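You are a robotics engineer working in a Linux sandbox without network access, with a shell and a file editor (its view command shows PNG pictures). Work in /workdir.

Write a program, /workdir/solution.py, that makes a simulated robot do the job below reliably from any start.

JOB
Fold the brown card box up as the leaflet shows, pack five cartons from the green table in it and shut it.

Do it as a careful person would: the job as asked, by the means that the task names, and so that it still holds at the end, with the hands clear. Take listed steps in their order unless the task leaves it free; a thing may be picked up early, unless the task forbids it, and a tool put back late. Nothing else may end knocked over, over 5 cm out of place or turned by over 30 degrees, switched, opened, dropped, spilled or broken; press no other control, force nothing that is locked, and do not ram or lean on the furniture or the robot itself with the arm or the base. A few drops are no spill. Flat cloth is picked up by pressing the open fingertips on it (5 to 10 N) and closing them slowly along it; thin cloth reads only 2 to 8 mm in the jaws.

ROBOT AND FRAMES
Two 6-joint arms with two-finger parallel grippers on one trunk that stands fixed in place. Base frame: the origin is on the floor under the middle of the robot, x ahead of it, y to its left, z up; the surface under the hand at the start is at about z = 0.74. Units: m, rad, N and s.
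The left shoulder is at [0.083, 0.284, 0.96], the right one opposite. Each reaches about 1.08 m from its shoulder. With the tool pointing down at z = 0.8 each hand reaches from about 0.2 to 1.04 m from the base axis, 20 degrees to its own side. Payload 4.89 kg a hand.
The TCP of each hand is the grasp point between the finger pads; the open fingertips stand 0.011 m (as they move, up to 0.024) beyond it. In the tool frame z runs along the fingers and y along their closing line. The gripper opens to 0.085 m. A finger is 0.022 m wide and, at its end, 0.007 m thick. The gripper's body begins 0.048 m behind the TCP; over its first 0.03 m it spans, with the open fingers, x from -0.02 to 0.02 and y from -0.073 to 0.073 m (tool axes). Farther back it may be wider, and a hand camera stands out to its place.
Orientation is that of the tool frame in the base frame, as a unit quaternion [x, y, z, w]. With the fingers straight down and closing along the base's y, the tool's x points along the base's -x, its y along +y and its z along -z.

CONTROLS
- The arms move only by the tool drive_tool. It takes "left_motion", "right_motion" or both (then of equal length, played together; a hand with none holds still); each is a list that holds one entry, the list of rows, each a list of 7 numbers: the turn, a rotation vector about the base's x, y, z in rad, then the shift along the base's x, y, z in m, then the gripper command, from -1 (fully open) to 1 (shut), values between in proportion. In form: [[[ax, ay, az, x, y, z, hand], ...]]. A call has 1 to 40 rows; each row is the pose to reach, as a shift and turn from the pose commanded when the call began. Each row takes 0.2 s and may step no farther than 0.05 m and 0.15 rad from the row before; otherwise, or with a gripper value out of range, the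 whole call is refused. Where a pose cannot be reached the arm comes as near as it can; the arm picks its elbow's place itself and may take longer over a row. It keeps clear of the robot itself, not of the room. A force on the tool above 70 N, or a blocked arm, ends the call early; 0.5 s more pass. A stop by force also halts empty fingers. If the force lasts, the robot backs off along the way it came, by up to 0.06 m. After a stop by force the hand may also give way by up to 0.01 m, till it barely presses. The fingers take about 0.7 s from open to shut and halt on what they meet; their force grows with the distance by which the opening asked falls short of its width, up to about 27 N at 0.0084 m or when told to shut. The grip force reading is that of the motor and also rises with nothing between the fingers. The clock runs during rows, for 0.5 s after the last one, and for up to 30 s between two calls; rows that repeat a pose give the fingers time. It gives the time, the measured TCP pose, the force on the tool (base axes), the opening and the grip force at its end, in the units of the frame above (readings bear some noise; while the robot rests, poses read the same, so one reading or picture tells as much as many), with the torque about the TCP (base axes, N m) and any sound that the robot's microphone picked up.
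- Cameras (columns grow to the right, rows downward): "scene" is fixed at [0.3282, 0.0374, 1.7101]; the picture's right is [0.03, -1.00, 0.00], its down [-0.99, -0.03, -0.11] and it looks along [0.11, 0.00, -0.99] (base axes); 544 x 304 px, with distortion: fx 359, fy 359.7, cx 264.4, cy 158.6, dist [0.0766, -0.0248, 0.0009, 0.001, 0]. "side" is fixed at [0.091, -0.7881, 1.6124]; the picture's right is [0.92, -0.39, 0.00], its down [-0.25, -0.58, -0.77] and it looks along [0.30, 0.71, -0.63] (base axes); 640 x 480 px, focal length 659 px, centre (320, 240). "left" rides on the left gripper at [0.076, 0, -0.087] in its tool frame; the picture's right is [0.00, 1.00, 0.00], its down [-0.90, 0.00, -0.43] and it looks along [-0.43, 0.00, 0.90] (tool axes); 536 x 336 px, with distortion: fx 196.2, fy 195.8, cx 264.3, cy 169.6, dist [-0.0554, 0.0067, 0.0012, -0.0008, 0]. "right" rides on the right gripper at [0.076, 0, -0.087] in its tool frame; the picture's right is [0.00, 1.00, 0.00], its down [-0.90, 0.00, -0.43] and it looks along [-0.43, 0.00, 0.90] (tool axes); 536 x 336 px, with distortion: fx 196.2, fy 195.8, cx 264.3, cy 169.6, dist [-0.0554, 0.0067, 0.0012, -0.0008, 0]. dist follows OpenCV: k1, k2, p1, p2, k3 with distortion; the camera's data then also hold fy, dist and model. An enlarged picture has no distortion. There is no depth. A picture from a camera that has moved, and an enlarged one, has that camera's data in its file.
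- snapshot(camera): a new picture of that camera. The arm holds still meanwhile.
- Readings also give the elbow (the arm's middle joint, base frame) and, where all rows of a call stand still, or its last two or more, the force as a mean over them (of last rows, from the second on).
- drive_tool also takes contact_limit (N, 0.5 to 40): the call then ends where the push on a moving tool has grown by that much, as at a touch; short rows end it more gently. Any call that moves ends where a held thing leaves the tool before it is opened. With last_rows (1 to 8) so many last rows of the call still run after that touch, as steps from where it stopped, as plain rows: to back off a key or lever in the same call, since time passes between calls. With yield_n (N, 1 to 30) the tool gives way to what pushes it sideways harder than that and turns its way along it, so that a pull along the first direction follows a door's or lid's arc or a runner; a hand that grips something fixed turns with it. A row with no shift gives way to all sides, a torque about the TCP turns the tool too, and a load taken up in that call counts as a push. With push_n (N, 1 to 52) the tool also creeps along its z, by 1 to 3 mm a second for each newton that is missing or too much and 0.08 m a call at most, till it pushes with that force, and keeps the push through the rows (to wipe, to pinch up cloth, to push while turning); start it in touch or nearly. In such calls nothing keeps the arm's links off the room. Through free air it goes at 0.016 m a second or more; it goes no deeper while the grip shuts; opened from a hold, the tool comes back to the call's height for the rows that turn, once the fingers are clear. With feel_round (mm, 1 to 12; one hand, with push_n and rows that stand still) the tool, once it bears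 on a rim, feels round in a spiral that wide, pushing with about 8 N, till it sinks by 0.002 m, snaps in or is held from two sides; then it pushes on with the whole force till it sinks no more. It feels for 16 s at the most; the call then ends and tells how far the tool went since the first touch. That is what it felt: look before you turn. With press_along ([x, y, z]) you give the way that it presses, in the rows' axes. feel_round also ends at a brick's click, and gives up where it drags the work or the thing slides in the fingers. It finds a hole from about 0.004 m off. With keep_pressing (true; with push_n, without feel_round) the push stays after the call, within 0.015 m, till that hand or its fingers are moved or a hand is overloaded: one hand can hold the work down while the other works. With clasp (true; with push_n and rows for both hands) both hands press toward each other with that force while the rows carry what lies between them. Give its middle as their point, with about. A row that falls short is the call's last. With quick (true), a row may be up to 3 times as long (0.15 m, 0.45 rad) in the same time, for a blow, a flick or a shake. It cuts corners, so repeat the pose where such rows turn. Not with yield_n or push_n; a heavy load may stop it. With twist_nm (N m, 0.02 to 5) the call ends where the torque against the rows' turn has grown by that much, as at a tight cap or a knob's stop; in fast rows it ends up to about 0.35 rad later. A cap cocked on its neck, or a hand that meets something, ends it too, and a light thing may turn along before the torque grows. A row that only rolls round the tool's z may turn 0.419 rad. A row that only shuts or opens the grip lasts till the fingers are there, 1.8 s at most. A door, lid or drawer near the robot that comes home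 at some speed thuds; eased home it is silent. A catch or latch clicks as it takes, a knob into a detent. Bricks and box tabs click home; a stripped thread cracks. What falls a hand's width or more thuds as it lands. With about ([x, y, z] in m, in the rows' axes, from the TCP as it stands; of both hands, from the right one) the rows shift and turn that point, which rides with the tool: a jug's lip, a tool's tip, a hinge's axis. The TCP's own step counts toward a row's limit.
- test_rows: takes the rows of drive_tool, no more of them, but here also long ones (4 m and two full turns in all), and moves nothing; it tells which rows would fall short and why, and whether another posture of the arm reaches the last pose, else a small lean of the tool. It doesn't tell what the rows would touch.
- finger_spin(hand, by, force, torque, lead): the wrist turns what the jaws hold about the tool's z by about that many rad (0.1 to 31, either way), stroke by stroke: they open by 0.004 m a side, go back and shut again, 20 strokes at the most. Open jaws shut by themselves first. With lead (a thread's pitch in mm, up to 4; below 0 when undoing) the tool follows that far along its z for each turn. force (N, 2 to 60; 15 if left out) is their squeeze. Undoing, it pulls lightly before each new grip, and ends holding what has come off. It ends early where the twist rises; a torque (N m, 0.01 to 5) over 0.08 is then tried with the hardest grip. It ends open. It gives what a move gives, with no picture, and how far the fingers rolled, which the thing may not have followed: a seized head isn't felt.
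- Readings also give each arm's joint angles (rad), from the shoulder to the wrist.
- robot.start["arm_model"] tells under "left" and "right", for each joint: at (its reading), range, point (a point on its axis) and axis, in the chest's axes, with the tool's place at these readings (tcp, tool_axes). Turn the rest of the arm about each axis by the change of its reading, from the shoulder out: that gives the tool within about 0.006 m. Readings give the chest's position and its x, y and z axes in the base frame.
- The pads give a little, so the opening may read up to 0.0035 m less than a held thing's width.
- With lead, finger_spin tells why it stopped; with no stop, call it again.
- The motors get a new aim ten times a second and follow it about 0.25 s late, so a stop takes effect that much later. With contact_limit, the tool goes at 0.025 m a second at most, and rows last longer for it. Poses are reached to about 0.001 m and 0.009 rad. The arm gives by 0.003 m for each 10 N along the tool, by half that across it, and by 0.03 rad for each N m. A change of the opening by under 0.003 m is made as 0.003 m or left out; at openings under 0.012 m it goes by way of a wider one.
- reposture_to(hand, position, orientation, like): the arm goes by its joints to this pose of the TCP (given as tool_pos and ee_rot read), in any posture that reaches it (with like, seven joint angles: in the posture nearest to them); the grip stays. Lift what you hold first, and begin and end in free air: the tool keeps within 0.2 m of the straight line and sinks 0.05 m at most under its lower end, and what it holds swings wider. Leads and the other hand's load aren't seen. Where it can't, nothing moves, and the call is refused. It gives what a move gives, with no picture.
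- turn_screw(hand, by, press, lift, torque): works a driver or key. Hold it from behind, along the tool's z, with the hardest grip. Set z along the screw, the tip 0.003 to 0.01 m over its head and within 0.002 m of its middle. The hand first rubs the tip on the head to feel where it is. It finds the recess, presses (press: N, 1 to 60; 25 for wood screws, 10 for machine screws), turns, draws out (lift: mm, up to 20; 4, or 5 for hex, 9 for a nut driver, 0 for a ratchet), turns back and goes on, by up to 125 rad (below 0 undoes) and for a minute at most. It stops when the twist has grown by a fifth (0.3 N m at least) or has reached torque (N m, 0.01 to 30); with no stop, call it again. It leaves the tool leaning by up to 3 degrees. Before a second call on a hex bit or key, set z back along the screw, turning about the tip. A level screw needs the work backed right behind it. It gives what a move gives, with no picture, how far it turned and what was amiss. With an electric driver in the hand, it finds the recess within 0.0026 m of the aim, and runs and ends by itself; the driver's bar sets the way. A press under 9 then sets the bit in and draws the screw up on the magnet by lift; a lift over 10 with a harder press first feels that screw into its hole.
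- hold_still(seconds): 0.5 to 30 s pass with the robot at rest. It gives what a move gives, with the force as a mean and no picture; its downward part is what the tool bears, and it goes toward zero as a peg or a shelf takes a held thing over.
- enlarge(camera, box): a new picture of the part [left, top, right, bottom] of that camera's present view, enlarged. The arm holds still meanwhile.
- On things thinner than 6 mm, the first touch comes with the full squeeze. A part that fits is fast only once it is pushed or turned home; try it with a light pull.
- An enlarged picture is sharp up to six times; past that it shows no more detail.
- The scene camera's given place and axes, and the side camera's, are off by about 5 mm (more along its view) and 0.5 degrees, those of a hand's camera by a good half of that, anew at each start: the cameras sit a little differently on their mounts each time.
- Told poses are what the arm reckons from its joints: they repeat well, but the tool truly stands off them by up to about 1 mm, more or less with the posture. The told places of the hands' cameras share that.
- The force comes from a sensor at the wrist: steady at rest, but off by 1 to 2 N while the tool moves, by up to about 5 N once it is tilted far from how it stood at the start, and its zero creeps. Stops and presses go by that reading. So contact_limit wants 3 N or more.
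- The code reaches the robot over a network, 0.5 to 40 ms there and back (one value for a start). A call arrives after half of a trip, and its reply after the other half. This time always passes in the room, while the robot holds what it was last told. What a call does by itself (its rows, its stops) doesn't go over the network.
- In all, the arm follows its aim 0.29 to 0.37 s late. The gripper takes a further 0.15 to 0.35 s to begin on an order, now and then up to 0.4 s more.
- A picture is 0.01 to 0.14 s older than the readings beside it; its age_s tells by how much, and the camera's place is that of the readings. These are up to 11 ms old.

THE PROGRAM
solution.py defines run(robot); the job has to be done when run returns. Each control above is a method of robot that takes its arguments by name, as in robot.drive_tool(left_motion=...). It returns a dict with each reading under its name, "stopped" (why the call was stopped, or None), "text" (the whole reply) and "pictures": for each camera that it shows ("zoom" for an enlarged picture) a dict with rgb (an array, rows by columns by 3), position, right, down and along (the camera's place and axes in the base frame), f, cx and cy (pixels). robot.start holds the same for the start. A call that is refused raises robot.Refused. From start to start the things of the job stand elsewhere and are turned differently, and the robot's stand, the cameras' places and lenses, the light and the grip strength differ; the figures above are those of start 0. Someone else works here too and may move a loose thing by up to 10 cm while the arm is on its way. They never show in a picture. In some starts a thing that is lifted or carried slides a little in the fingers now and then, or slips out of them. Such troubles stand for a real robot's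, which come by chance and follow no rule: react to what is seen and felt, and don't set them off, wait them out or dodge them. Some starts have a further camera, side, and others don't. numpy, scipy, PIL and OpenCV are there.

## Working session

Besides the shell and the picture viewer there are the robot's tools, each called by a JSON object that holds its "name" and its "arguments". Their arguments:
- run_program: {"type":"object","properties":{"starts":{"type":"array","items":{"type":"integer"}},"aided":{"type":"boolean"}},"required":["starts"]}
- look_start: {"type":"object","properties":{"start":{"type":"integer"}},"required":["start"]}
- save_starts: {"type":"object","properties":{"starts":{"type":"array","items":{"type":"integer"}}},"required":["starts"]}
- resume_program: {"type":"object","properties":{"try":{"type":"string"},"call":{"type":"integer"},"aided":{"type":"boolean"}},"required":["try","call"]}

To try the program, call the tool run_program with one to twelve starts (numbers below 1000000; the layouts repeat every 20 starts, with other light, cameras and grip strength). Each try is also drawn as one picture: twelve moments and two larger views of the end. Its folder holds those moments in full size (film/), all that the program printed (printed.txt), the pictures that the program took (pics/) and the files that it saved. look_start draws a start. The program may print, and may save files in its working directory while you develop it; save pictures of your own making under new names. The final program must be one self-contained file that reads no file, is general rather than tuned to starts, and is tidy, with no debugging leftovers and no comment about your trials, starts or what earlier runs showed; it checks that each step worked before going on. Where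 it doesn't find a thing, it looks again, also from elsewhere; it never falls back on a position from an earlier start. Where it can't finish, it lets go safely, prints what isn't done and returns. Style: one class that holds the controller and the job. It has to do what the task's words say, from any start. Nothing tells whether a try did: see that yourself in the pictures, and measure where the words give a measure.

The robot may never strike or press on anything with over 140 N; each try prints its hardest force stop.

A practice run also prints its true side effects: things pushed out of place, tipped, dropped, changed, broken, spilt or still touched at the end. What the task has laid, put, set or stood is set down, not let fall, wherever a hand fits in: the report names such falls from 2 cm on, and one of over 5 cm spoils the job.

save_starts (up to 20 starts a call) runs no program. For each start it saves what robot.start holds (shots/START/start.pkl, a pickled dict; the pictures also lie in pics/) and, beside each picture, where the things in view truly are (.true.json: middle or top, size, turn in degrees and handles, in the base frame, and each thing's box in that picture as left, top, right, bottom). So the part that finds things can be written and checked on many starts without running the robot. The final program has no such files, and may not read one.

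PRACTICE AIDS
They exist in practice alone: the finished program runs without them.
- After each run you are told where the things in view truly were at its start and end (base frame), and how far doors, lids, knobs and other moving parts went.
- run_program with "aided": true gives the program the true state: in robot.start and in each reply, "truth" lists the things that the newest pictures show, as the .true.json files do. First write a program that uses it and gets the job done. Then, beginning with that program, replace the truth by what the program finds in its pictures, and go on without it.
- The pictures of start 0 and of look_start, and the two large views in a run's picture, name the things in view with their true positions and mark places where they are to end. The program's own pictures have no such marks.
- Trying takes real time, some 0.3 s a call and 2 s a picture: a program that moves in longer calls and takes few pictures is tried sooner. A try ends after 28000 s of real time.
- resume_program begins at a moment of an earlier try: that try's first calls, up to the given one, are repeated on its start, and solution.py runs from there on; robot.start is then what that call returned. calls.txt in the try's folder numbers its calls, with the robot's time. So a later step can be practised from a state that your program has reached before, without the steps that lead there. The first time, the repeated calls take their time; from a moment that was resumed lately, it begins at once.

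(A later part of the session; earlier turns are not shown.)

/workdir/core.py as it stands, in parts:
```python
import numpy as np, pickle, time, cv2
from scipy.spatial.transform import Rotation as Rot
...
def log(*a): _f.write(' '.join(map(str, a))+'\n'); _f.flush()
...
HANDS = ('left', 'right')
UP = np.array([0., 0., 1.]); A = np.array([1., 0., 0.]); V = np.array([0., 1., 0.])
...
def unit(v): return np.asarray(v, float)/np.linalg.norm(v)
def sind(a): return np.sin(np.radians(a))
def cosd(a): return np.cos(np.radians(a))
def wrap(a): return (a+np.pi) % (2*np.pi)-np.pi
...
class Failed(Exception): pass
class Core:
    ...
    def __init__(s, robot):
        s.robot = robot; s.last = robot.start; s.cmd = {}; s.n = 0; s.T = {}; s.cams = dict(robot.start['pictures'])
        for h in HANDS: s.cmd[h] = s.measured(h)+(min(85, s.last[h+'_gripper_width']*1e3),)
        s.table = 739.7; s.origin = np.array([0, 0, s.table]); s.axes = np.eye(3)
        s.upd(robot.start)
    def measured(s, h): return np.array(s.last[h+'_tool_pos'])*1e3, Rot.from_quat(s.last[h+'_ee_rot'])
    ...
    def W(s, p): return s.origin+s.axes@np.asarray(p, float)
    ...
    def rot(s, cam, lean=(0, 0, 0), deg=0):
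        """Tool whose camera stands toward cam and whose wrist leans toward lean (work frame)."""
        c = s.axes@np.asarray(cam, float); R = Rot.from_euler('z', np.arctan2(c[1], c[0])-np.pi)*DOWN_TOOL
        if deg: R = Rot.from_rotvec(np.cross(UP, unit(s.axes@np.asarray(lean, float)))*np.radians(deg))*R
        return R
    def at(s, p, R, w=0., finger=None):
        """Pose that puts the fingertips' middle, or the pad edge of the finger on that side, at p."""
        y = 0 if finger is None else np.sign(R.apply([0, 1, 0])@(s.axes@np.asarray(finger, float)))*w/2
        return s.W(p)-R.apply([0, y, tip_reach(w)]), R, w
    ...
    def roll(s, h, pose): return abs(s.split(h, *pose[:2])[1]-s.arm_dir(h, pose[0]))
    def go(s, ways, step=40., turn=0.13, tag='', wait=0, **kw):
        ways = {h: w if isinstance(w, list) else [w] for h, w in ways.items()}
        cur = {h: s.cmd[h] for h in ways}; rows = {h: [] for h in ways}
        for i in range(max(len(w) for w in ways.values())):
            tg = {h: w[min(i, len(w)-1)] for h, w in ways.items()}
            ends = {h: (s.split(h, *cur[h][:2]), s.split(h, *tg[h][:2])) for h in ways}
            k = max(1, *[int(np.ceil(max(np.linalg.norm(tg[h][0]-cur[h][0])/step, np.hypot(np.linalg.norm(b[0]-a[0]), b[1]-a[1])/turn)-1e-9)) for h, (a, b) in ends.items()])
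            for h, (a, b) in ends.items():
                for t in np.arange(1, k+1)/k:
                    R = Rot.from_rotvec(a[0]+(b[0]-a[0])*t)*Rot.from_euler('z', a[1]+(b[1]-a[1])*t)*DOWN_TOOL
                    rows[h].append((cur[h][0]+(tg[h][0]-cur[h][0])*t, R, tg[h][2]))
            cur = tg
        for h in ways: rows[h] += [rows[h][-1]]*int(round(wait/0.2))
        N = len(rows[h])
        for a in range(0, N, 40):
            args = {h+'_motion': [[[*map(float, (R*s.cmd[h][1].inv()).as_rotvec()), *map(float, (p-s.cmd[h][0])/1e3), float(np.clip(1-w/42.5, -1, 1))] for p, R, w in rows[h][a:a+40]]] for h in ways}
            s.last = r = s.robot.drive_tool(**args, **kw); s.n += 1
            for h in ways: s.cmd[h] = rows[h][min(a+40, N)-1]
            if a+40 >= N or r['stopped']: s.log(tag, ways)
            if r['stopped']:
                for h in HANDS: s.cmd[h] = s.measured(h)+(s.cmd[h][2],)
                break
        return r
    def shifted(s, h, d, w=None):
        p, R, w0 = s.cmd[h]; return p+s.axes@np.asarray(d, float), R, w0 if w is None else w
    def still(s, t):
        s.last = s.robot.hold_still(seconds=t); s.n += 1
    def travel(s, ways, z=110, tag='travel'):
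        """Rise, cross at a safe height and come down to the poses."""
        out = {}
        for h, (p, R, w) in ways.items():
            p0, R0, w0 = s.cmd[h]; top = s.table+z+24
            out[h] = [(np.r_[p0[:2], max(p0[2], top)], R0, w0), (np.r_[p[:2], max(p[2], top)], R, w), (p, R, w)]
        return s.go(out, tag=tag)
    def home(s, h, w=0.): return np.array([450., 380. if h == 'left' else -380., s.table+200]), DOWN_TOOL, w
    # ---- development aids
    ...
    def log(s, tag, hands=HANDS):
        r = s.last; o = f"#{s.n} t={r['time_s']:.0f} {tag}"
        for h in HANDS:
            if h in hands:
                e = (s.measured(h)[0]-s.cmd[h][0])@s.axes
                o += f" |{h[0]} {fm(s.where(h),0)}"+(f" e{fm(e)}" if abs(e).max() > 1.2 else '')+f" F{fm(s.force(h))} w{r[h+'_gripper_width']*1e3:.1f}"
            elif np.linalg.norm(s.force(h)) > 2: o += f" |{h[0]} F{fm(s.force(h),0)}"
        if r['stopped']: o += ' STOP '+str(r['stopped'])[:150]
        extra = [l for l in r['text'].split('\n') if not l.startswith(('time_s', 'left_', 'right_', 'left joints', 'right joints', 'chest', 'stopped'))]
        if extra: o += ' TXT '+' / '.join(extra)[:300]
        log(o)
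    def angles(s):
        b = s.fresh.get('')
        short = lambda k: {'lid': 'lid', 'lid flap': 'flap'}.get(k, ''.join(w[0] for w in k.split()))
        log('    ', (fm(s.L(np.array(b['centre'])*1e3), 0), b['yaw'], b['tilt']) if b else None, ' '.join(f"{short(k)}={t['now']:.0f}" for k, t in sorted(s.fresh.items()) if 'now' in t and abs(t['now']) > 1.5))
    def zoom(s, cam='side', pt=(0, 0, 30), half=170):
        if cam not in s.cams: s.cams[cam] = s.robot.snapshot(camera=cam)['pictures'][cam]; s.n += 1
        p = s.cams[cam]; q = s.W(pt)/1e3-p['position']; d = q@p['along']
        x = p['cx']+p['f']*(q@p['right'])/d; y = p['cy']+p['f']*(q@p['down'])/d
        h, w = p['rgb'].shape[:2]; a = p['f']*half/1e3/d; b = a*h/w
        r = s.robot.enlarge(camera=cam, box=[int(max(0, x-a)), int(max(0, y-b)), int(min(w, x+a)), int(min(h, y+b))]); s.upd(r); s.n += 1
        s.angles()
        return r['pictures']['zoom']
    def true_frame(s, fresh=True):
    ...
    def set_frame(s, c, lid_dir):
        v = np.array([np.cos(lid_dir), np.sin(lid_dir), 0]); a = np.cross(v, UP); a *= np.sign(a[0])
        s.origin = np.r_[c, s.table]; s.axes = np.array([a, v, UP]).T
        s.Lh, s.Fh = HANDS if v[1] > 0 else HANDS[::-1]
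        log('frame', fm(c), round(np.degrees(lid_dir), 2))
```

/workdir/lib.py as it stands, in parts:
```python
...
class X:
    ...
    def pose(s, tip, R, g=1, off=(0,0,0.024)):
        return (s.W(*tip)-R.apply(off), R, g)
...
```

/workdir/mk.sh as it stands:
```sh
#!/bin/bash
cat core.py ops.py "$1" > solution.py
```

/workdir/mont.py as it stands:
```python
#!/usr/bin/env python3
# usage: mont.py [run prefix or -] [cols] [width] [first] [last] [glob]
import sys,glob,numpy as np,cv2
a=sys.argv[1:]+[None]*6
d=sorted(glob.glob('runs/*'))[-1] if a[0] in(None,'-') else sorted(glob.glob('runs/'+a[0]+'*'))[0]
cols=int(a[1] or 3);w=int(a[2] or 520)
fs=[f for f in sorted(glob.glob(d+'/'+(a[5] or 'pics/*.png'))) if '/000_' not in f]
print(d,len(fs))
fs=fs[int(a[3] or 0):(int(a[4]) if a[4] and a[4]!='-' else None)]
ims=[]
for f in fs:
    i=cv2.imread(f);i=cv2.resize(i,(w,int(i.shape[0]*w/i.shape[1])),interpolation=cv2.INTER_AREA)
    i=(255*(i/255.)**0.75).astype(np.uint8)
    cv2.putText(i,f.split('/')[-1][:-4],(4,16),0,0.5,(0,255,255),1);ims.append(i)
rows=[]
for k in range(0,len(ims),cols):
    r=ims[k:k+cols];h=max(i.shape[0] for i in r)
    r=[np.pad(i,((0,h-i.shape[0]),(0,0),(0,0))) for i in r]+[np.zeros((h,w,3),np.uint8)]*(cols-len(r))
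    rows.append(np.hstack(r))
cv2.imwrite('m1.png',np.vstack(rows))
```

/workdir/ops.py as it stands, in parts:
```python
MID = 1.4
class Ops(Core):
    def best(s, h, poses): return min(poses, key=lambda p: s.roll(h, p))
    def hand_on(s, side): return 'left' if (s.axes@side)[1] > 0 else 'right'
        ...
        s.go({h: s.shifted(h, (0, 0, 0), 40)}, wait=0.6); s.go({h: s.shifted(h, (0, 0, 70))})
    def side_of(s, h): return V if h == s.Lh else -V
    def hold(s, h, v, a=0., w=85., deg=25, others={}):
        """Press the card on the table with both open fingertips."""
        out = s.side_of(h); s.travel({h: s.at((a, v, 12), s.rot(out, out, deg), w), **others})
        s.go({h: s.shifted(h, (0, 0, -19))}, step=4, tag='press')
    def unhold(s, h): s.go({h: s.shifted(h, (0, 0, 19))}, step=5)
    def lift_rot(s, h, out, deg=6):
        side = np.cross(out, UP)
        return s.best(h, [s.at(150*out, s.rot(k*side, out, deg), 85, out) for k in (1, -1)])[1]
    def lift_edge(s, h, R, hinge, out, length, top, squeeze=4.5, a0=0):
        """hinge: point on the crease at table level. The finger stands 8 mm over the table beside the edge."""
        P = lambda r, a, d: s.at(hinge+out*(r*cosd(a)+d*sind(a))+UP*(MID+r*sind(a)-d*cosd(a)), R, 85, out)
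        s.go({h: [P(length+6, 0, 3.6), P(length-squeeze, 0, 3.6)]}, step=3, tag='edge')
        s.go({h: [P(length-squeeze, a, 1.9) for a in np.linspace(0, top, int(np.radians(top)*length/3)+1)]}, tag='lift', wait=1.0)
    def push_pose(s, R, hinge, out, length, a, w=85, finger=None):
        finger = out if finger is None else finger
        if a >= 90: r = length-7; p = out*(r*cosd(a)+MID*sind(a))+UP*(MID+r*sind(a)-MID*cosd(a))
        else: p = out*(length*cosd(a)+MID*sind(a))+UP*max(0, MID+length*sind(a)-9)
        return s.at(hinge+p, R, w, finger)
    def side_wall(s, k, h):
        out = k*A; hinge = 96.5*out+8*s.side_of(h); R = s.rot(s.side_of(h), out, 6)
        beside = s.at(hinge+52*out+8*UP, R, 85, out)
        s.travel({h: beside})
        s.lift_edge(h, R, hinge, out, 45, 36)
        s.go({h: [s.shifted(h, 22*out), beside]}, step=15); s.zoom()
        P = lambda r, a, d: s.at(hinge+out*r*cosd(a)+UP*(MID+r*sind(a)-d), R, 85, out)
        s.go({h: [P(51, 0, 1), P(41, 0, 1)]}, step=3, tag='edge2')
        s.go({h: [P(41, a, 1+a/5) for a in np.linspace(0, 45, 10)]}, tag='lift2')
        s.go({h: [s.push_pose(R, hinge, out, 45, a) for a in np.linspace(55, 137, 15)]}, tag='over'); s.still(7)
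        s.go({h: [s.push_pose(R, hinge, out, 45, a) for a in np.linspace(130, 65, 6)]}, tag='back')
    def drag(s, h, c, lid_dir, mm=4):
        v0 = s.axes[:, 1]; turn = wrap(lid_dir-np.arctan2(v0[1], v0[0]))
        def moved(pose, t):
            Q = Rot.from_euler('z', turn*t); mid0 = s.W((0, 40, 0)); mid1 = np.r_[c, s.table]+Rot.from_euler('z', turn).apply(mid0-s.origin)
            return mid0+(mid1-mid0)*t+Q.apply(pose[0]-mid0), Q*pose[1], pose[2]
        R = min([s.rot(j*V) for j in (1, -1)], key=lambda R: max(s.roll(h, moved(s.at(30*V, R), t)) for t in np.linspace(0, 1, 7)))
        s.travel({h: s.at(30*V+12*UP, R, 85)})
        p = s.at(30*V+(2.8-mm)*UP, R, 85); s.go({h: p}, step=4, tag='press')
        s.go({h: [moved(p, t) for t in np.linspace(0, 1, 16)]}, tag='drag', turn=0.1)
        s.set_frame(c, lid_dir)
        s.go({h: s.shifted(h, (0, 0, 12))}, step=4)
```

{"name": "resume_program", "arguments": {"try": "013_start14", "call": 30, "aided": true}}

```text
start 14: the program ran to its end; ended at 137 s after 37 calls; force stops 0; side effects: none; picture: runs/014_start14/film.png
truly, at the start (base frame, m): brown card box middle [0.545, -0.071, 0.741], turned -86.0 degrees; carton middle [0.485, 0.217, 0.751], turned -31.0 degrees; brown card box inside top [0.546, -0.071, 0.743], turned -86.0 degrees; carton middle [0.656, 0.24, 0.751], turned -30.0 degrees; carton middle [0.602, -0.372, 0.751], turned -33.0 degrees; carton middle [0.624, -0.258, 0.751], turned 27.0 degrees; carton middle [0.653, 0.136, 0.751], turned -16.0 degrees; brown card box left side middle [0.537, 0.047, 0.741], turned to 0.0 degrees (shut 90.0, open 0.0); brown card box left back ear middle [0.613, 0.052, 0.741], turned to 0.0 degrees (shut 90.0, open 0.0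); brown card box left front ear middle [0.457, 0.042, 0.741], turned to -0.0 degrees (shut 90.0, open 0.0); brown card box left lid wing middle [0.689, 0.046, 0.741], turned to 0.0 degrees (shut 90.0, open 0.0); brown card box back wall middle [0.622, -0.066, 0.741], turned to -0.0 degrees (shut 90.0, open 0.0); brown card box front wall middle [0.467, -0.076, 0.741], turned to -0.0 degrees (shut 90.0, open 0.0); brown card box right back ear middle [0.629, -0.185, 0.741], turned to 0.0 degrees (shut 90.0, open 0.0); brown card box wall top middle [0.442, -0.078, 0.741], turned to -0.0 degrees (shut 90.0, open 0.0); brown card box right lid wing middle [0.703, -0.169, 0.741], turned to 0.0 degrees (shut 90.0, open 0.0)
truly, at the end (base frame, m): brown card box middle [0.545, -0.042, 0.742], turned -81.0 degrees; carton middle [0.42, -0.481, 0.751], turned 0.0 degrees; brown card box inside top [0.547, -0.042, 0.743], turned -81.0 degrees; carton middle [0.42, 0.42, 0.751], turned 0.0 degrees; carton middle [0.54, 0.42, 0.751], turned 0.0 degrees; carton middle [0.66, 0.42, 0.751], turned 0.0 degrees; carton middle [0.602, -0.372, 0.751], turned -33.0 degrees; brown card box left side middle [0.526, 0.076, 0.742], turned to 0.0 degrees (shut 90.0, open 0.0); brown card box left front ear middle [0.448, 0.063, 0.742], turned to 0.0 degrees (shut 90.0, open 0.0); brown card box left back ear middle [0.602, 0.087, 0.742], turned to 0.0 degrees (shut 90.0, open 0.0); brown card box left lid wing middle [0.678, 0.088, 0.742], turned to 0.0 degrees (shut 90.0, open 0.0); brown card box right front ear middle [0.482, -0.155, 0.763], turned to -1.2 degrees (shut 90.0, open 0.0)
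truly, parts that move: brown card box left side turns from 90 (shut) to 0 (open) degrees: 0 at the start, 0 to 0 on the way, 0 at the end; brown card box left back ear turns from 90 (shut) to 0 (open) degrees: 0 at the start, 0 to 0 on the way, 0 at the end; brown card box left front ear turns from 90 (shut) to 0 (open) degrees: -0 at the start, -0 to -0 on the way, 0 at the end; brown card box left lid wing turns from 90 (shut) to 0 (open) degrees: 0 at the start, 0 to 0 on the way, 0 at the end; brown card box back wall turns from 90 (shut) to 0 (open) degrees: -0 at the start, -0 to -0 on the way, 0 at the end; brown card box front wall turns from 90 (shut) to 0 (open) degrees: -0 at the start, -0 to -0 on the way, 0 at the end; brown card box right back ear turns from 90 (shut) to 0 (open) degrees: 0 at the start, -1.2 to 0 on the way, -1.2 at the end; brown card box wall top turns from 90 (shut) to 0 (open) degrees: -0 at the start, -0 to -0 on the way, -0 at the end
```

```bash
cd /workdir && ./lg
```

```text
frame [544.6 -71.3] 3.9
#2 t=52 travel |r [-0 30 12] F[0.2 -0.1 0.4] w85.1
#3 t=53 press |r [-0 30 3] e[-0.1 0.0 3.9] F[0.8 -1.8 10.8] w85.5
#4 t=60 drag |r [-61 -4 3] e[1.3 1.1 3.2] F[3.6 1.7 9.1] w86.3
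frame [535.0 -40.0] 90.0
#5 t=61  |r [0 30 9] e[0.2 0.4 -1.8] F[0.7 -0.2 0.4] w85.1 STOP stopped in row 3 (right hand): the held thing left the tool; the commanded pose is now the measured one
#6 t=65 travel |l [-85 420 189] F[0.7 0.2 -0.4] w85.1 |r [-86 -340 189] F[0.3 -0.3 0.6] w85.1
     ('[8 -2 2]', -81.0, 0) 
frame [543.1 -41.6] 8.95
#10 t=71 travel |l [-0 42 12] F[2.3 1.0 1.1] w85.1
#11 t=73 press |l [1 42 7] e[0.6 -0.1 14.0] F[-4.0 -9.0 35.9] w85.5
#12 t=77 travel |l F[-2 -7 35] |r [106 -8 13] F[0.8 0.3 -0.2] w85.1
#13 t=79 edge |l F[-2 -6 34] |r [99 -7 4] e[4.3 0.9 1.8] F[13.7 -0.9 4.5] w85.5
#14 t=82 lift |l F[-3 -4 34] |r [90 -7 30] e[2.2 0.6 1.2] F[8.1 1.7 1.6] w85.5
#15 t=84  |l F[-2 -4 34] |r [106 -8 12] F[0.4 0.0 0.2] w85.1
     ('[1 2 1]', -81.0, 0) rs=13
#17 t=86 edge2 |l F[-2 -3 34] |r [97 -8 6] e[2.0 0.5 0.7] F[6.2 -0.2 0.1] w85.1
#18 t=89 lift2 |l F[-2 -3 33] |r [86 -7 27] e[2.9 0.6 1.8] F[8.2 -1.0 3.5] w85.5
#19 t=92 over |l F[-1 -2 34] |r [28 -7 34] e[0.1 0.6 1.2] F[1.5 1.7 3.0] w85.1
#21 t=102 back |l F[-1 -2 34] |r [75 -8 38] F[-0.1 0.2 -0.8] w85.1
     ('[1 3 1]', -81.0, 0) rs=79
#23 t=104 travel |l F[0 -2 34] |r [-4 -7 123] e[103.5 0.6 110.7] F[0.4 0.5 0.5] w85.1 TXT right hand out of reach, approached as far as the arm can: row 6 (row 6: the arm would meet the other arm; short by 0.031 m and 0.035 rad)
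#24 t=106 edge |l F[1 -2 33] |r [8 -8 113] e[103.6 0.1 110.3] F[0.1 0.3 0.1] w85.1
#25 t=109 lift |l F[1 -1 33] |r [15 -8 139] e[104.2 0.2 110.6] F[0.1 0.3 -0.6] w85.1
#26 t=110  |l F[1 -1 33] |r [-4 -8 139] e[103.7 -0.2 126.1] F[0.4 0.2 -0.5] w85.1 TXT right hand out of reach, approached as far as the arm can: row 2 (row 2: the arm would meet the other arm; short by 0.004 m and 0.0 rad)
     ('[1 3 1]', -81.0, 0) rs=79
#28 t=112 edge2 |l F[1 -1 33] |r [7 -8 131] e[103.7 -0.1 126.0] F[-0.1 -0.1 0.0] w85.1
#29 t=115 lift2 |l F[1 -1 34] |r [20 -8 151] e[104.3 -0.0 126.3] F[0.1 -0.0 -0.2] w85.1
#30 t=119 over |l F[1 -1 33] |r [76 -8 159] e[104.4 -0.1 125.9] F[-0.2 0.3 0.3] w85.1
#32 t=128 back |l F[2 -1 33] |r [28 -8 164] e[103.9 0.4 126.6] F[0.1 0.8 -0.5] w85.1
     ('[1 3 1]', -81.0, 0) rs=79
#34 t=129  |l [0 42 12] F[2.4 0.9 0.6] w85.1
#35 t=136 travel |l [-431 -27 176] F[0.8 -0.0 -0.3] w0.0 |r [421 -144 302] e[104.2 -0.3 126.1] F[0.5 0.4 0.3] w0.0
frame [545.2 -42.2] 9.02
     ('[-0 -0 2]', -81.0, 0) 
```

```bash
cd /workdir
python3 - <<'E'
s=open('core.py').read()
i=s.index("        N = len(rows[h])"); j=s.index("    def shifted")
s=s[:i]+'''        while rows[h]:
            part = {g: w[:40] for g, w in rows.items()}; n = len(part[h])
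            part.update({g: [s.cmd[g]]*n for g in HANDS if g not in ways and s.aim[g] is not s.cmd[g]})
            args = {g+'_motion': [[[*map(float, (R*s.aim[g][1].inv()).as_rotvec()), *map(float, (p-s.aim[g][0])/1e3), float(np.clip(1-w/42.5, -1, 1))] for p, R, w in part[g]]] for g in part}
            s.last = r = s.robot.drive_tool(**args, **kw); s.n += 1
            for g in part: s.aim[g] = s.cmd[g] = part[g][-1]
            if r['stopped']:
                for g in HANDS: s.aim[g] = s.measured(g)+(s.cmd[g][2],)
                if 'left the tool' in r['stopped']: n = int(re.search(r'row (\\d+)', r['stopped']).group(1))
                else:
                    for g in ways: s.cmd[g] = s.aim[g]
                    s.log(tag, ways); return r
            short = [g for g in HANDS if g+' hand out of reach' in r['text']]
            for g in short: s.aim[g] = s.cmd[g] = s.measured(g)+(s.cmd[g][2],)
            rows = {g: w[n:] for g, w in rows.items()}
            if not rows[h] or r['stopped'] or short: s.log(tag, ways)
            if short: raise Failed('out of reach')
        return r
'''+s[j:]
s=s.replace("import numpy as np,","import re, numpy as np,").replace("        s.table = 739.7;","        s.aim = dict(s.cmd); s.table = 739.7;")
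open('core.py','w').write(s)
s=open('ops.py').read()
i=s.index('    def side_of')
s=s[:i]+'''    def side_of(s, h): return V if h == s.Lh else -V
    def press(s, h, mm=21): s.go({h: s.shifted(h, (0, 0, -mm))}, step=4, tag='press')
    def hold(s, h, v, a=0., w=85., deg=25, others={}):
        """Press the card on the table with both open fingertips."""
        out = s.side_of(h); s.travel({h: s.at((a, v, 16), s.rot(out, out, deg), w), **others}); s.press(h)
    def unhold(s, h): s.go({h: s.shifted(h, (0, 0, 21))}, step=5)
    def leaning(s, h, p, out, deg, w=0., finger=None):
        side = np.cross(out, UP)
        return s.best(h, [s.at(p, s.rot(k*side, out, deg), w, finger) for k in (1, -1)])
    def lift_edge(s, h, R, hinge, out, length, top, squeeze=4.5):
        """hinge: point on the crease at table level. The finger stands 8 mm over the table beside the edge."""
        P = lambda r, a, d: s.at(hinge+out*(r*cosd(a)+d*sind(a))+UP*(MID+r*sind(a)-d*cosd(a)), R, 85, out)
        s.go({h: [P(length+6, 0, 3.6), P(length-squeeze, 0, 3.6)]}, step=3, tag='edge')
        s.go({h: [P(length-squeeze, a, 1.9) for a in np.linspace(0, top, int(np.radians(top)*length/3)+1)]}, tag='lift', wait=1.0)
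    def push_pose(s, R, hinge, out, length, a, w=85, finger=None):
        finger = out if finger is None else finger
        if a >= 90: r = length-7; p = out*(r*cosd(a)+MID*sind(a))+UP*(MID+r*sind(a)-MID*cosd(a))
        else: p = out*(length*cosd(a)+MID*sind(a))+UP*max(0, MID+length*sind(a)-9)
        return s.at(hinge+p, R, w, finger)
    def side_wall(s, k):
        out = k*A; h = s.hand_on(out); g = HANDS[h == 'left']; hinge = 96.5*out
        beside = s.leaning(h, hinge+52*out+8*UP, out, 6, 85, out); R = beside[1]
        s.travel({g: s.leaning(g, -60*out+12*UP, -out, 20), h: beside}); s.press(g)
        s.lift_edge(h, R, hinge, out, 45, 36)
        s.go({h: [s.shifted(h, 22*out), beside]}, step=15)
        P = lambda r, a, d: s.at(hinge+out*r*cosd(a)+UP*(MID+r*sind(a)-d), R, 85, out)
        s.go({h: [P(51, 0, 1), P(40, 0, 1)]}, step=3, tag='edge2')
        s.go({h: [P(41, a, 1+a/6) for a in np.linspace(0, 45, 10)]}, tag='lift2')
        s.go({h: [s.push_pose(R, hinge, out, 45, a) for a in np.linspace(55, 137, 15)]}, tag='over'); s.still(7)
        s.go({h: [s.push_pose(R, hinge, out, 45, a) for a in np.linspace(130, 65, 6)]}, tag='back')
        s.unhold(g)
    def drag(s, k, c, lid_dir):
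        out = k*A; h = s.hand_on(out); g = HANDS[h == 'left']
        v0 = s.axes[:, 1]; turn = wrap(lid_dir-np.arctan2(v0[1], v0[0]))
        def moved(pose, t):
            Q = Rot.from_euler('z', turn*t); mid0 = s.W((0, 40, 0)); mid1 = np.r_[c, s.table]+Rot.from_euler('z', turn).apply(mid0-s.origin)
            return mid0+(mid1-mid0)*t+Q.apply(pose[0]-mid0), Q*pose[1], pose[2]
        R = min([s.rot(j*V) for j in (1, -1)], key=lambda R: max(s.roll(h, moved(s.at(96.5*out, R), t)) for t in np.linspace(0, 1, 7)))
        s.travel({g: s.home(g), h: s.at(99*out+22*UP, R, 40)})
        p = s.at(96.5*out+22*UP, R, 0); s.go({h: p}, wait=1.0, tag='pinch')
        s.go({h: [moved(p, t) for t in np.linspace(0, 1, 16)]}, tag='drag', turn=0.1)
        s.set_frame(c, lid_dir)
        s.go({h: s.shifted(h, (0, 0, 0), 30)}, wait=0.8); s.go({h: s.shifted(h, (0, 0, 80))})
    def ear_pose(s, R, k, j, b, wall=79, r=38, z=20):
        d = k*A*cosd(wall)+UP*sind(wall); n = -k*A*sind(wall)+UP*cosd(wall)
        e = j*V*cosd(b)+n*sind(b); m = -n*cosd(b)+j*V*sind(b)
        p = k*96.5*A+j*51.1*V+MID*UP+r*e+MID*m; p = p+d*(z-p[2])/d[2]
        flat = unit(m*[1, 1, 0]); x, y = (s.axes.T@R.apply(t) for t in (A, V))
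        return s.at(p+flat*(10*abs(flat@x)+6.5*abs(flat@y)), R)
    def ears(s, j, top=152):
        h = s.Lh if j > 0 else s.Fh; g = HANDS[h == 'left']; R = s.rot(j*V, j*V, 8)
        for k in (1, -1):
            first = s.ear_pose(R, k, j, -18)
            if k > 0: s.hold(g, -j*77, others={h: first})
            else: s.travel({h: first}, z=65)
            s.go({h: [s.ear_pose(R, k, j, b) for b in np.linspace(-10, top, 19)]}, tag='ear'); s.zoom(); s.still(6)
            s.go({h: [s.ear_pose(R, k, j, b) for b in np.linspace(top, 75, 7)]}, tag='back'); s.zoom()
        s.unhold(g)
'''
open('ops.py','w').write(s)
E
cat > e9.py <<'E'
def run(robot):
    s = Ops(robot); s.true_frame()
    s.side_wall(1); s.true_frame(); s.angles()
    s.side_wall(-1); s.true_frame(); s.angles()
    s.drag(1,np.array([535.,-40.]),np.pi/2); s.zoom(); s.true_frame()
    s.ears(-1); s.true_frame(); s.ears(1)
    s.travel({h:s.home(h) for h in HANDS}); s.true_frame(); s.zoom()
E
./mk.sh e9.py
```

```text
(no output)
```

{"name": "resume_program", "arguments": {"try": "013_start14", "call": 30, "aided": true}}

```text
start 14: the program ran to its end; ended at 202 s after 65 calls; force stops 1, the hardest at 77 N; side effects: none; picture: runs/015_start14/film.png
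truly, at the start (base frame, m): brown card box middle [0.545, -0.071, 0.741], turned -86.0 degrees; carton middle [0.485, 0.217, 0.751], turned -31.0 degrees; brown card box inside top [0.546, -0.071, 0.743], turned -86.0 degrees; carton middle [0.656, 0.24, 0.751], turned -30.0 degrees; carton middle [0.602, -0.372, 0.751], turned -33.0 degrees; carton middle [0.624, -0.258, 0.751], turned 27.0 degrees; carton middle [0.653, 0.136, 0.751], turned -16.0 degrees; brown card box left side middle [0.537, 0.047, 0.741], turned to 0.0 degrees (shut 90.0, open 0.0); brown card box left back ear middle [0.613, 0.052, 0.741], turned to 0.0 degrees (shut 90.0, open 0.0); brown card box left front ear middle [0.457, 0.042, 0.741], turned to -0.0 degrees (shut 90.0, open 0.0); brown card box left lid wing middle [0.689, 0.046, 0.741], turned to 0.0 degrees (shut 90.0, open 0.0); brown card box back wall middle [0.622, -0.066, 0.741], turned to -0.0 degrees (shut 90.0, open 0.0); brown card box front wall middle [0.467, -0.076, 0.741], turned to -0.0 degrees (shut 90.0, open 0.0); brown card box right back ear middle [0.629, -0.185, 0.741], turned to 0.0 degrees (shut 90.0, open 0.0); brown card box wall top middle [0.442, -0.078, 0.741], turned to -0.0 degrees (shut 90.0, open 0.0); brown card box right lid wing middle [0.703, -0.169, 0.741], turned to 0.0 degrees (shut 90.0, open 0.0)
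truly, at the end (base frame, m): brown card box middle [0.529, -0.033, 0.742], turned 0.0 degrees; carton middle [0.42, -0.481, 0.751], turned 0.0 degrees; brown card box inside top [0.529, -0.031, 0.744], turned 0.0 degrees; carton middle [0.42, 0.42, 0.751], turned 0.0 degrees; carton middle [0.54, 0.42, 0.751], turned 0.0 degrees; carton middle [0.66, 0.42, 0.751], turned 0.0 degrees; carton middle [0.602, -0.372, 0.751], turned -33.0 degrees; brown card box lid flap middle [0.528, 0.184, 0.741], turned to 0.0 degrees (shut 90.0, open 0.0); brown card box inner wall middle [0.53, -0.161, 0.742], turned to 1.4 degrees (shut 90.0, open 0.0); brown card box wall top middle [0.53, -0.136, 0.742], turned to 0.7 degrees (shut 90.0, open 0.0); brown card box left lid wing middle [0.421, 0.119, 0.742], turned to 0.2 degrees (shut 90.0, open 0.0); brown card box left front ear middle [0.453, -0.089, 0.773], turned to 80.6 degrees (shut 90.0, open 0.0); brown card box lid middle [0.529, 0.117, 0.742], turned to 0.5 degrees (shut 90.0, open 0.0); brown card box front wall middle [0.53, -0.11, 0.742], turned to -2.3 degrees (shut 90.0, open 0.0); brown card box right front ear middle [0.607, -0.086, 0.774], turned to 85.1 degrees (shut 90.0, open 0.0); brown card box right lid wing middle [0.637, 0.12, 0.742], turned to 0.6 degrees (shut 90.0, open 0.0)
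truly, parts that move: brown card box left side turns from 90 (shut) to 0 (open) degrees: 0 at the start, 0 to 133 on the way, 72.7 at the end; brown card box left back ear turns from 90 (shut) to 0 (open) degrees: 0 at the start, -0.2 to 147.4 on the way, 86.3 at the end; brown card box left front ear turns from 90 (shut) to 0 (open) degrees: -0 at the start, -0.2 to 137.8 on the way, 80.6 at the end; brown card box left lid wing turns from 90 (shut) to 0 (open) degrees: 0 at the start, 0 to 0.2 on the way, 0.2 at the end; brown card box back wall turns from 90 (shut) to 0 (open) degrees: -0 at the start, -0 to 1.1 on the way, 0.1 at the end; brown card box front wall turns from 90 (shut) to 0 (open) degrees: -0 at the start, -3.3 to 0.3 on the way, -2.3 at the end; brown card box right back ear turns from 90 (shut) to 0 (open) degrees: 0 at the start, 0 to 150.4 on the way, 88.2 at the end; brown card box wall top turns from 90 (shut) to 0 (open) degrees: -0 at the start, -0 to 0.7 on the way, 0.7 at the end
```

```bash
cd /workdir && ./lg; ./mont.py - 3 420 0 - 'pics/*zoom.png'
```

```text
frame [544.6 -71.3] 3.9
#2 t=52 travel |l [-60 0 12] F[0.2 -0.4 -0.5] w0.0 |r [106 -1 12] F[0.3 0.2 0.5] w85.1
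#3 t=54 press |l [-60 -0 3] e[-0.3 -0.1 12.4] F[-4.2 -6.8 27.5] w0.0
#4 t=56 edge |l F[-5 -6 28] |r [99 0 5] e[3.7 0.3 2.1] F[11.5 0.1 4.6] w85.5
#5 t=60 lift |l F[-5 -6 28] |r [91 0 29] e[2.6 0.1 0.8] F[9.2 0.5 1.7] w85.5
#6 t=61  |l F[-4 -6 28] |r [106 -1 12] F[0.3 0.5 0.0] w85.1
#7 t=63 edge2 |l F[-4 -6 27] |r [97 -0 5] e[2.6 -0.3 0.3] F[8.5 -0.5 1.6] w85.5
#8 t=66 lift2 |l F[-4 -6 27] |r [86 -0 28] e[2.3 -0.5 1.2] F[9.5 0.7 2.7] w85.5
#9 t=69 over |l F[-7 -5 26] |r [30 -0 35] e[2.9 -0.1 2.4] F[12.4 -0.4 5.1] w85.1
#11 t=79 back |l F[-5 -4 28] |r [75 -1 38] F[-0.1 0.9 0.3] w85.1
#12 t=80  |l [-60 -0 12] F[0.1 -0.5 -1.3] w0.0
frame [545.2 -71.4] 3.71
     ('[-0 -0 2]', -86.0, 0) rs=77
#14 t=83 travel |l [-106 1 20] F[-0.1 -0.2 -0.3] w84.7 |r [59 -0 17] F[0.9 0.9 0.8] w9.9 STOP stopped in row 8 (right hand): the force on the tool passed its limit at 77 N (the readings are from after the stop); the commanded pose is now the me TXT stops so far: 1, the hardest at 77 N
#15 t=84 press |r [62 1 12] e[2.8 0.9 15.7] F[4.7 -7.2 38.3] w0.0 TXT stops so far: 1, the hardest at 77 N
#16 t=87 edge |l [-99 -0 5] e[-3.8 -0.2 2.1] F[-11.2 -0.7 5.1] w85.5 |r F[5 -6 38] TXT stops so far: 1, the hardest at 77 N
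#17 t=91 lift |l [-91 -0 29] e[-2.7 -0.2 0.6] F[-8.1 0.4 1.1] w85.5 |r F[5 -5 38] TXT stops so far: 1, the hardest at 77 N
#18 t=92  |l [-107 -1 12] F[0.1 -0.1 0.1] w84.7 |r F[5 -5 38] TXT stops so far: 1, the hardest at 77 N
#19 t=94 edge2 |l [-96 -0 5] e[-2.1 -0.4 0.6] F[-7.2 1.2 0.7] w85.1 |r F[4 -5 37] TXT stops so far: 1, the hardest at 77 N
#20 t=97 lift2 |l [-86 -0 27] e[-2.5 -0.4 0.6] F[-5.5 1.8 0.9] w85.1 |r F[5 -5 37] TXT stops so far: 1, the hardest at 77 N
#21 t=100 over |l [-29 -0 35] e[-2.1 -0.3 1.9] F[-9.3 -0.1 2.7] w85.1 |r F[14 -5 37] TXT stops so far: 1, the hardest at 77 N
#23 t=110 back |l [-75 -1 38] F[0.6 -0.2 -0.1] w84.7 |r F[5 -4 37] TXT stops so far: 1, the hardest at 77 N
#24 t=112  |r [60 -0 18] F[0.6 1.6 0.0] w0.0 TXT stops so far: 1, the hardest at 77 N
frame [544.9 -70.7] 4.03
     ('[0 0 2]', -86.0, 0) rs=77
#26 t=115 travel |l [-456 -64 176] F[0.2 0.4 0.0] w0.0 |r [99 -0 22] F[0.1 -0.3 0.3] w39.9 TXT stops so far: 1, the hardest at 77 N
#27 t=117 pinch |r [97 -0 22] F[-0.1 0.3 0.1] w2.7 TXT stops so far: 1, the hardest at 77 N
#28 t=124 drag |r [-24 88 22] F[0.5 0.8 0.2] w2.7 TXT stops so far: 1, the hardest at 77 N
frame [535.0 -40.0] 90.0
#29 t=126  |r [96 -1 23] F[0.5 -0.4 0.3] w30.0 TXT stops so far: 1, the hardest at 77 N
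#30 t=127  |r [96 -1 103] F[1.1 0.1 0.3] w30.0 TXT stops so far: 1, the hardest at 77 N
     ('[0 -1 2]', 0.0, 0) rs=77
frame [535.0 -40.9] 90.0
#34 t=131 travel |l [0 77 15] F[-0.3 -0.3 -0.8] w85.1 |r [122 -84 20] F[0.8 -0.7 -0.1] w0.0 TXT stops so far: 1, the hardest at 77 N
#35 t=133 press |l [-0 77 7] e[-0.0 0.1 12.2] F[-7.1 0.2 29.3] w85.5 TXT stops so far: 1, the hardest at 77 N
#36 t=137 ear |l F[-7 10 28] |r [71 -24 21] F[0.3 -1.5 0.7] w0.0 TXT stops so far: 1, the hardest at 77 N
     ('[-5 11 3]', 0.0, 1) fw=-3 rfe=146 rs=72
#39 t=146 back |l F[-5 8 27] |r [65 -74 21] F[1.6 -0.1 -0.8] w0.0 TXT stops so far: 1, the hardest at 77 N
     ('[-4 11 3]', 0.0, 1) fw=-3 rfe=85 rs=71
#41 t=148 travel |l F[-5 7 27] |r [-123 -84 21] F[0.6 0.4 0.6] w0.0 TXT stops so far: 1, the hardest at 77 N
#42 t=153 ear |l F[-4 7 27] |r [-72 -24 21] F[1.0 -0.6 0.0] w0.0 TXT stops so far: 1, the hardest at 77 N
     ('[-4 10 2]', 0.0, 1) fw=-2 lfe=138 ls=78
#45 t=162 back |l F[-4 7 26] |r [-67 -74 21] F[1.0 -0.3 0.2] w0.0 TXT stops so far: 1, the hardest at 77 N
     ('[-4 10 2]', 0.0, 1) fw=-2 lfe=81 ls=78
#47 t=163  |l [-0 77 15] F[-0.5 0.1 -1.1] w85.1 STOP stopped in row 5 (left hand): the held thing left the tool; the commanded pose is now the measured one TXT stops so far: 1, the hardest at 77 N
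frame [530.9 -32.4] 89.92
#49 t=166 travel |l [122 83 20] F[0.3 -0.3 0.2] w0.0 |r [-0 -77 16] F[1.0 -1.1 0.8] w84.7 TXT stops so far: 1, the hardest at 77 N
#50 t=167 press |r [0 -77 7] e[0.4 -0.0 11.6] F[-4.9 -0.4 32.1] w85.5 TXT stops so far: 1, the hardest at 77 N
#51 t=172 ear |l [71 23 20] F[-0.3 0.5 -0.1] w0.0 |r F[-5 -0 32] TXT stops so far: 1, the hardest at 77 N
     ('[-2 -1 1]', 0.0, 0) lfe=81 ls=78 rbe=150 rfe=85 rs=71
#54 t=180 back |l [66 73 20] F[-0.3 -0.2 -0.2] w0.0 |r F[-4 -1 32] TXT stops so far: 1, the hardest at 77 N
     ('[-2 -1 1]', 0.0, 0) lfe=81 rbe=88 rfe=85 rs=71
#56 t=184 travel |l [-121 83 20] F[-0.2 -0.0 0.2] w0.0 |r F[-4 -0 32] TXT stops so far: 1, the hardest at 77 N
#57 t=188 ear |l [-71 23 20] F[0.3 0.9 0.1] w0.0 |r F[-4 -0 32] TXT stops so far: 1, the hardest at 77 N
     ('[-2 -1 1]', 0.0, 0) lbe=147 lfe=81 ls=73 rfe=85 rs=71
#60 t=197 back |l [-65 73 20] F[0.6 -0.4 -0.1] w0.0 |r F[-4 -1 32] TXT stops so far: 1, the hardest at 77 N
     ('[-2 -1 1]', 0.0, 0) lbe=86 lfe=81 ls=73 rfe=85
#62 t=198  |r [0 -77 16] F[1.4 -0.9 -0.3] w84.7 TXT stops so far: 1, the hardest at 77 N
#63 t=202 travel |l [-81 412 176] F[0.1 0.0 -0.1] w0.0 |r [-81 -347 177] F[0.4 0.3 -0.5] w0.0 TXT stops so far: 1, the hardest at 77 N
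frame [529.4 -32.7] 90.16
     ('[-0 -0 2]', 0.0, 1) fw=-2 lfe=81 rfe=85
runs/015_start14 10
```

View /workdir/m1.png

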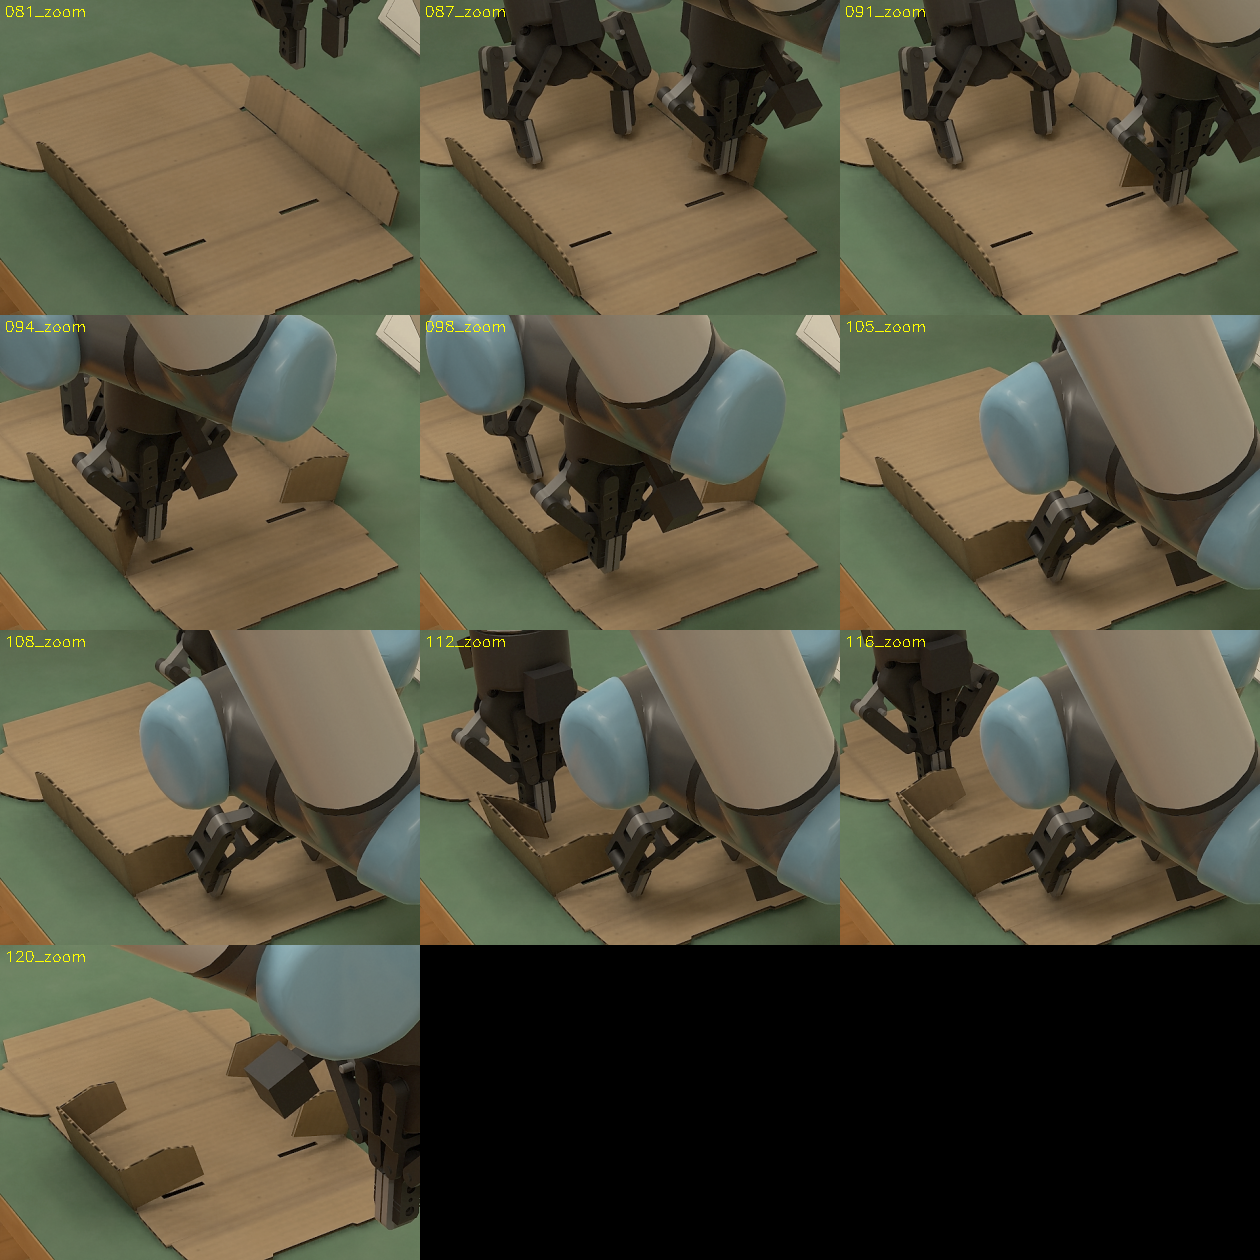

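```bash
cd /workdir
python3 - <<'E'
s=open('core.py').read()
i=s.index("    def travel"); j=s.index("    def home")
s=s[:i]+'''    def travel(s, ways, z=110, tag='travel'):
        """Rise, cross at a safe height while the jaws take their opening, and come down to the poses."""
        out = {}; top = s.table+z+24; slow = max(abs(p[2]-s.cmd[h][2]) for h, p in ways.items()) > 10
        for h, (p, R, w) in ways.items():
            p0, R0, w0 = s.cmd[h]; a = np.r_[p0[:2], max(p0[2], top)]; b = np.r_[p[:2], max(p[2], top)]
            out[h] = [(a, R0, w0)]+[(b, R, w)]*(5 if slow else 1)+[(p+UP*min(d, b[2]-p[2]), R, w) for d in (36, 18, 6, 0)]
        return s.go(out, tag=tag)
'''+s[j:]
s=s.replace("""                    s.log(tag, ways); return r
""","""                    s.log(tag, ways)
                    if 'contact_limit' in kw: return r
                    raise Failed('stopped')
""").replace("'chest', 'stopped')","'chest', 'stopped', 'stops so')")
open('core.py','w').write(s)
s=open('ops.py').read()
s=s.replace("""        s.go({h: [s.push_pose(R, hinge, out, 45, a) for a in np.linspace(55, 137, 15)]}, tag='over'); s.still(7)
        s.go({h: [s.push_pose(R, hinge, out, 45, a) for a in np.linspace(130, 65, 6)]}, tag='back')""",
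"""        s.go({h: [s.push_pose(R, hinge, out, 45, a, max(40, 85-(a-50))) for a in np.linspace(55, 139, 15)]}, tag='over'); s.still(8)
        s.go({h: [s.push_pose(R, hinge, out, 45, a, 40) for a in np.linspace(130, 65, 6)]}, tag='back')""")
i=s.index('    def ear_pose')
s=s[:i]+'''    def ear_pose(s, R, k, j, b, r=36, z=20):
        t = np.clip((b-105)/35, 0, 1); wall = 79+12*t
        d = k*A*cosd(wall)+UP*sind(wall); n = -k*A*sind(wall)+UP*cosd(wall)
        e = j*V*cosd(b)+n*sind(b); m = -n*cosd(b)+j*V*sind(b)
        p = k*96.5*A+j*51.1*V+MID*UP+r*e+MID*m; p = p+d*(z-p[2])/d[2]
        flat = unit(m*[1, 1, 0]); pad = p+flat*(10*abs(flat[1])+3.5*abs(flat[0]))+3.5*k*A
        return s.at(pad, R, 52*(1-t)+t*(97.5-k*pad[0]), -k*A)
    def ears(s, j, top=148):
        h = s.Lh if j > 0 else s.Fh; g = HANDS[h == 'left']; R = s.rot(j*V, j*V, 8)
        for k in (1, -1):
            first = s.ear_pose(R, k, j, -22)
            if k > 0: s.hold(g, -j*77, others={h: first})
            else: s.travel({h: first}, z=65)
            for b0 in range(-10, 140, 30): s.go({h: [s.ear_pose(R, k, j, b) for b in np.linspace(b0, b0+30, 5)[1:]]}, tag='ear')
            s.go({h: s.ear_pose(R, k, j, top)}, tag='ear'); s.zoom(); s.still(7)
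            s.go({h: [s.ear_pose(R, k, j, b) for b in np.linspace(top, 75, 9)]}, tag='back'); s.zoom()
        s.unhold(g)
'''
open('ops.py','w').write(s)
E
./mk.sh e9.py
```

```text
(no output)
```

{"name": "resume_program", "arguments": {"try": "013_start14", "call": 30, "aided": true}}

```text
start 14: the program ran to its end; ended at 238 s after 85 calls; force stops 0; side effects: none; picture: runs/016_start14/film.png
truly, at the start (base frame, m): brown card box middle [0.545, -0.071, 0.741], turned -86.0 degrees; carton middle [0.485, 0.217, 0.751], turned -31.0 degrees; brown card box inside top [0.546, -0.071, 0.743], turned -86.0 degrees; carton middle [0.656, 0.24, 0.751], turned -30.0 degrees; carton middle [0.602, -0.372, 0.751], turned -33.0 degrees; carton middle [0.624, -0.258, 0.751], turned 27.0 degrees; carton middle [0.653, 0.136, 0.751], turned -16.0 degrees; brown card box left side middle [0.537, 0.047, 0.741], turned to 0.0 degrees (shut 90.0, open 0.0); brown card box left back ear middle [0.613, 0.052, 0.741], turned to 0.0 degrees (shut 90.0, open 0.0); brown card box left front ear middle [0.457, 0.042, 0.741], turned to -0.0 degrees (shut 90.0, open 0.0); brown card box left lid wing middle [0.689, 0.046, 0.741], turned to 0.0 degrees (shut 90.0, open 0.0); brown card box back wall middle [0.622, -0.066, 0.741], turned to -0.0 degrees (shut 90.0, open 0.0); brown card box front wall middle [0.467, -0.076, 0.741], turned to -0.0 degrees (shut 90.0, open 0.0); brown card box right back ear middle [0.629, -0.185, 0.741], turned to 0.0 degrees (shut 90.0, open 0.0); brown card box wall top middle [0.442, -0.078, 0.741], turned to -0.0 degrees (shut 90.0, open 0.0); brown card box right lid wing middle [0.703, -0.169, 0.741], turned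 to 0.0 degrees (shut 90.0, open 0.0)
truly, at the end (base frame, m): brown card box middle [0.54, -0.044, 0.742], turned 9.0 degrees; carton middle [0.42, -0.481, 0.751], turned 0.0 degrees; brown card box inside top [0.54, -0.042, 0.743], turned 9.0 degrees; carton middle [0.42, 0.42, 0.751], turned 0.0 degrees; carton middle [0.54, 0.42, 0.751], turned 0.0 degrees; carton middle [0.66, 0.42, 0.751], turned 0.0 degrees; carton middle [0.602, -0.372, 0.751], turned -33.0 degrees; brown card box lid flap middle [0.507, 0.17, 0.742], turned to 0.1 degrees (shut 90.0, open 0.0); brown card box left front ear middle [0.455, -0.138, 0.764], turned to 3.2 degrees (shut 90.0, open 0.0); brown card box inner wall middle [0.56, -0.171, 0.742], turned to 0.1 degrees (shut 90.0, open 0.0); brown card box wall top middle [0.556, -0.146, 0.742], turned to 0.4 degrees (shut 90.0, open 0.0); brown card box front wall middle [0.552, -0.12, 0.742], turned to 0.0 degrees (shut 90.0, open 0.0); brown card box lid middle [0.517, 0.104, 0.742], turned to 0.3 degrees (shut 90.0, open 0.0); brown card box left lid wing middle [0.41, 0.089, 0.742], turned to 0.0 degrees (shut 90.0, open 0.0); brown card box left side middle [0.441, -0.059, 0.764], turned to 81.0 degrees (shut 90.0, open 0.0); brown card box right lid wing middle [0.623, 0.123, 0.742], turned to 0.1 degrees (shut 90.0, open 0.0)
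truly, parts that move: brown card box left side turns from 90 (shut) to 0 (open) degrees: 0 at the start, 0 to 136.1 on the way, 81 at the end; brown card box left back ear turns from 90 (shut) to 0 (open) degrees: 0 at the start, -5.3 to 136.1 on the way, 80.2 at the end; brown card box left front ear turns from 90 (shut) to 0 (open) degrees: -0 at the start, -1.7 to 18.8 on the way, 3.2 at the end; brown card box left lid wing turns from 90 (shut) to 0 (open) degrees: 0 at the start, 0 to 0 on the way, 0 at the end; brown card box back wall turns from 90 (shut) to 0 (open) degrees: -0 at the start, -0.8 to 2.9 on the way, -0 at the end; brown card box front wall turns from 90 (shut) to 0 (open) degrees: -0 at the start, -9.4 to 1 on the way, 0 at the end; brown card box right back ear turns from 90 (shut) to 0 (open) degrees: 0 at the start, -3.2 to 10.8 on the way, 0 at the end; brown card box wall top turns from 90 (shut) to 0 (open) degrees: -0 at the start, -0 to 2.1 on the way, 0.4 at the end
```

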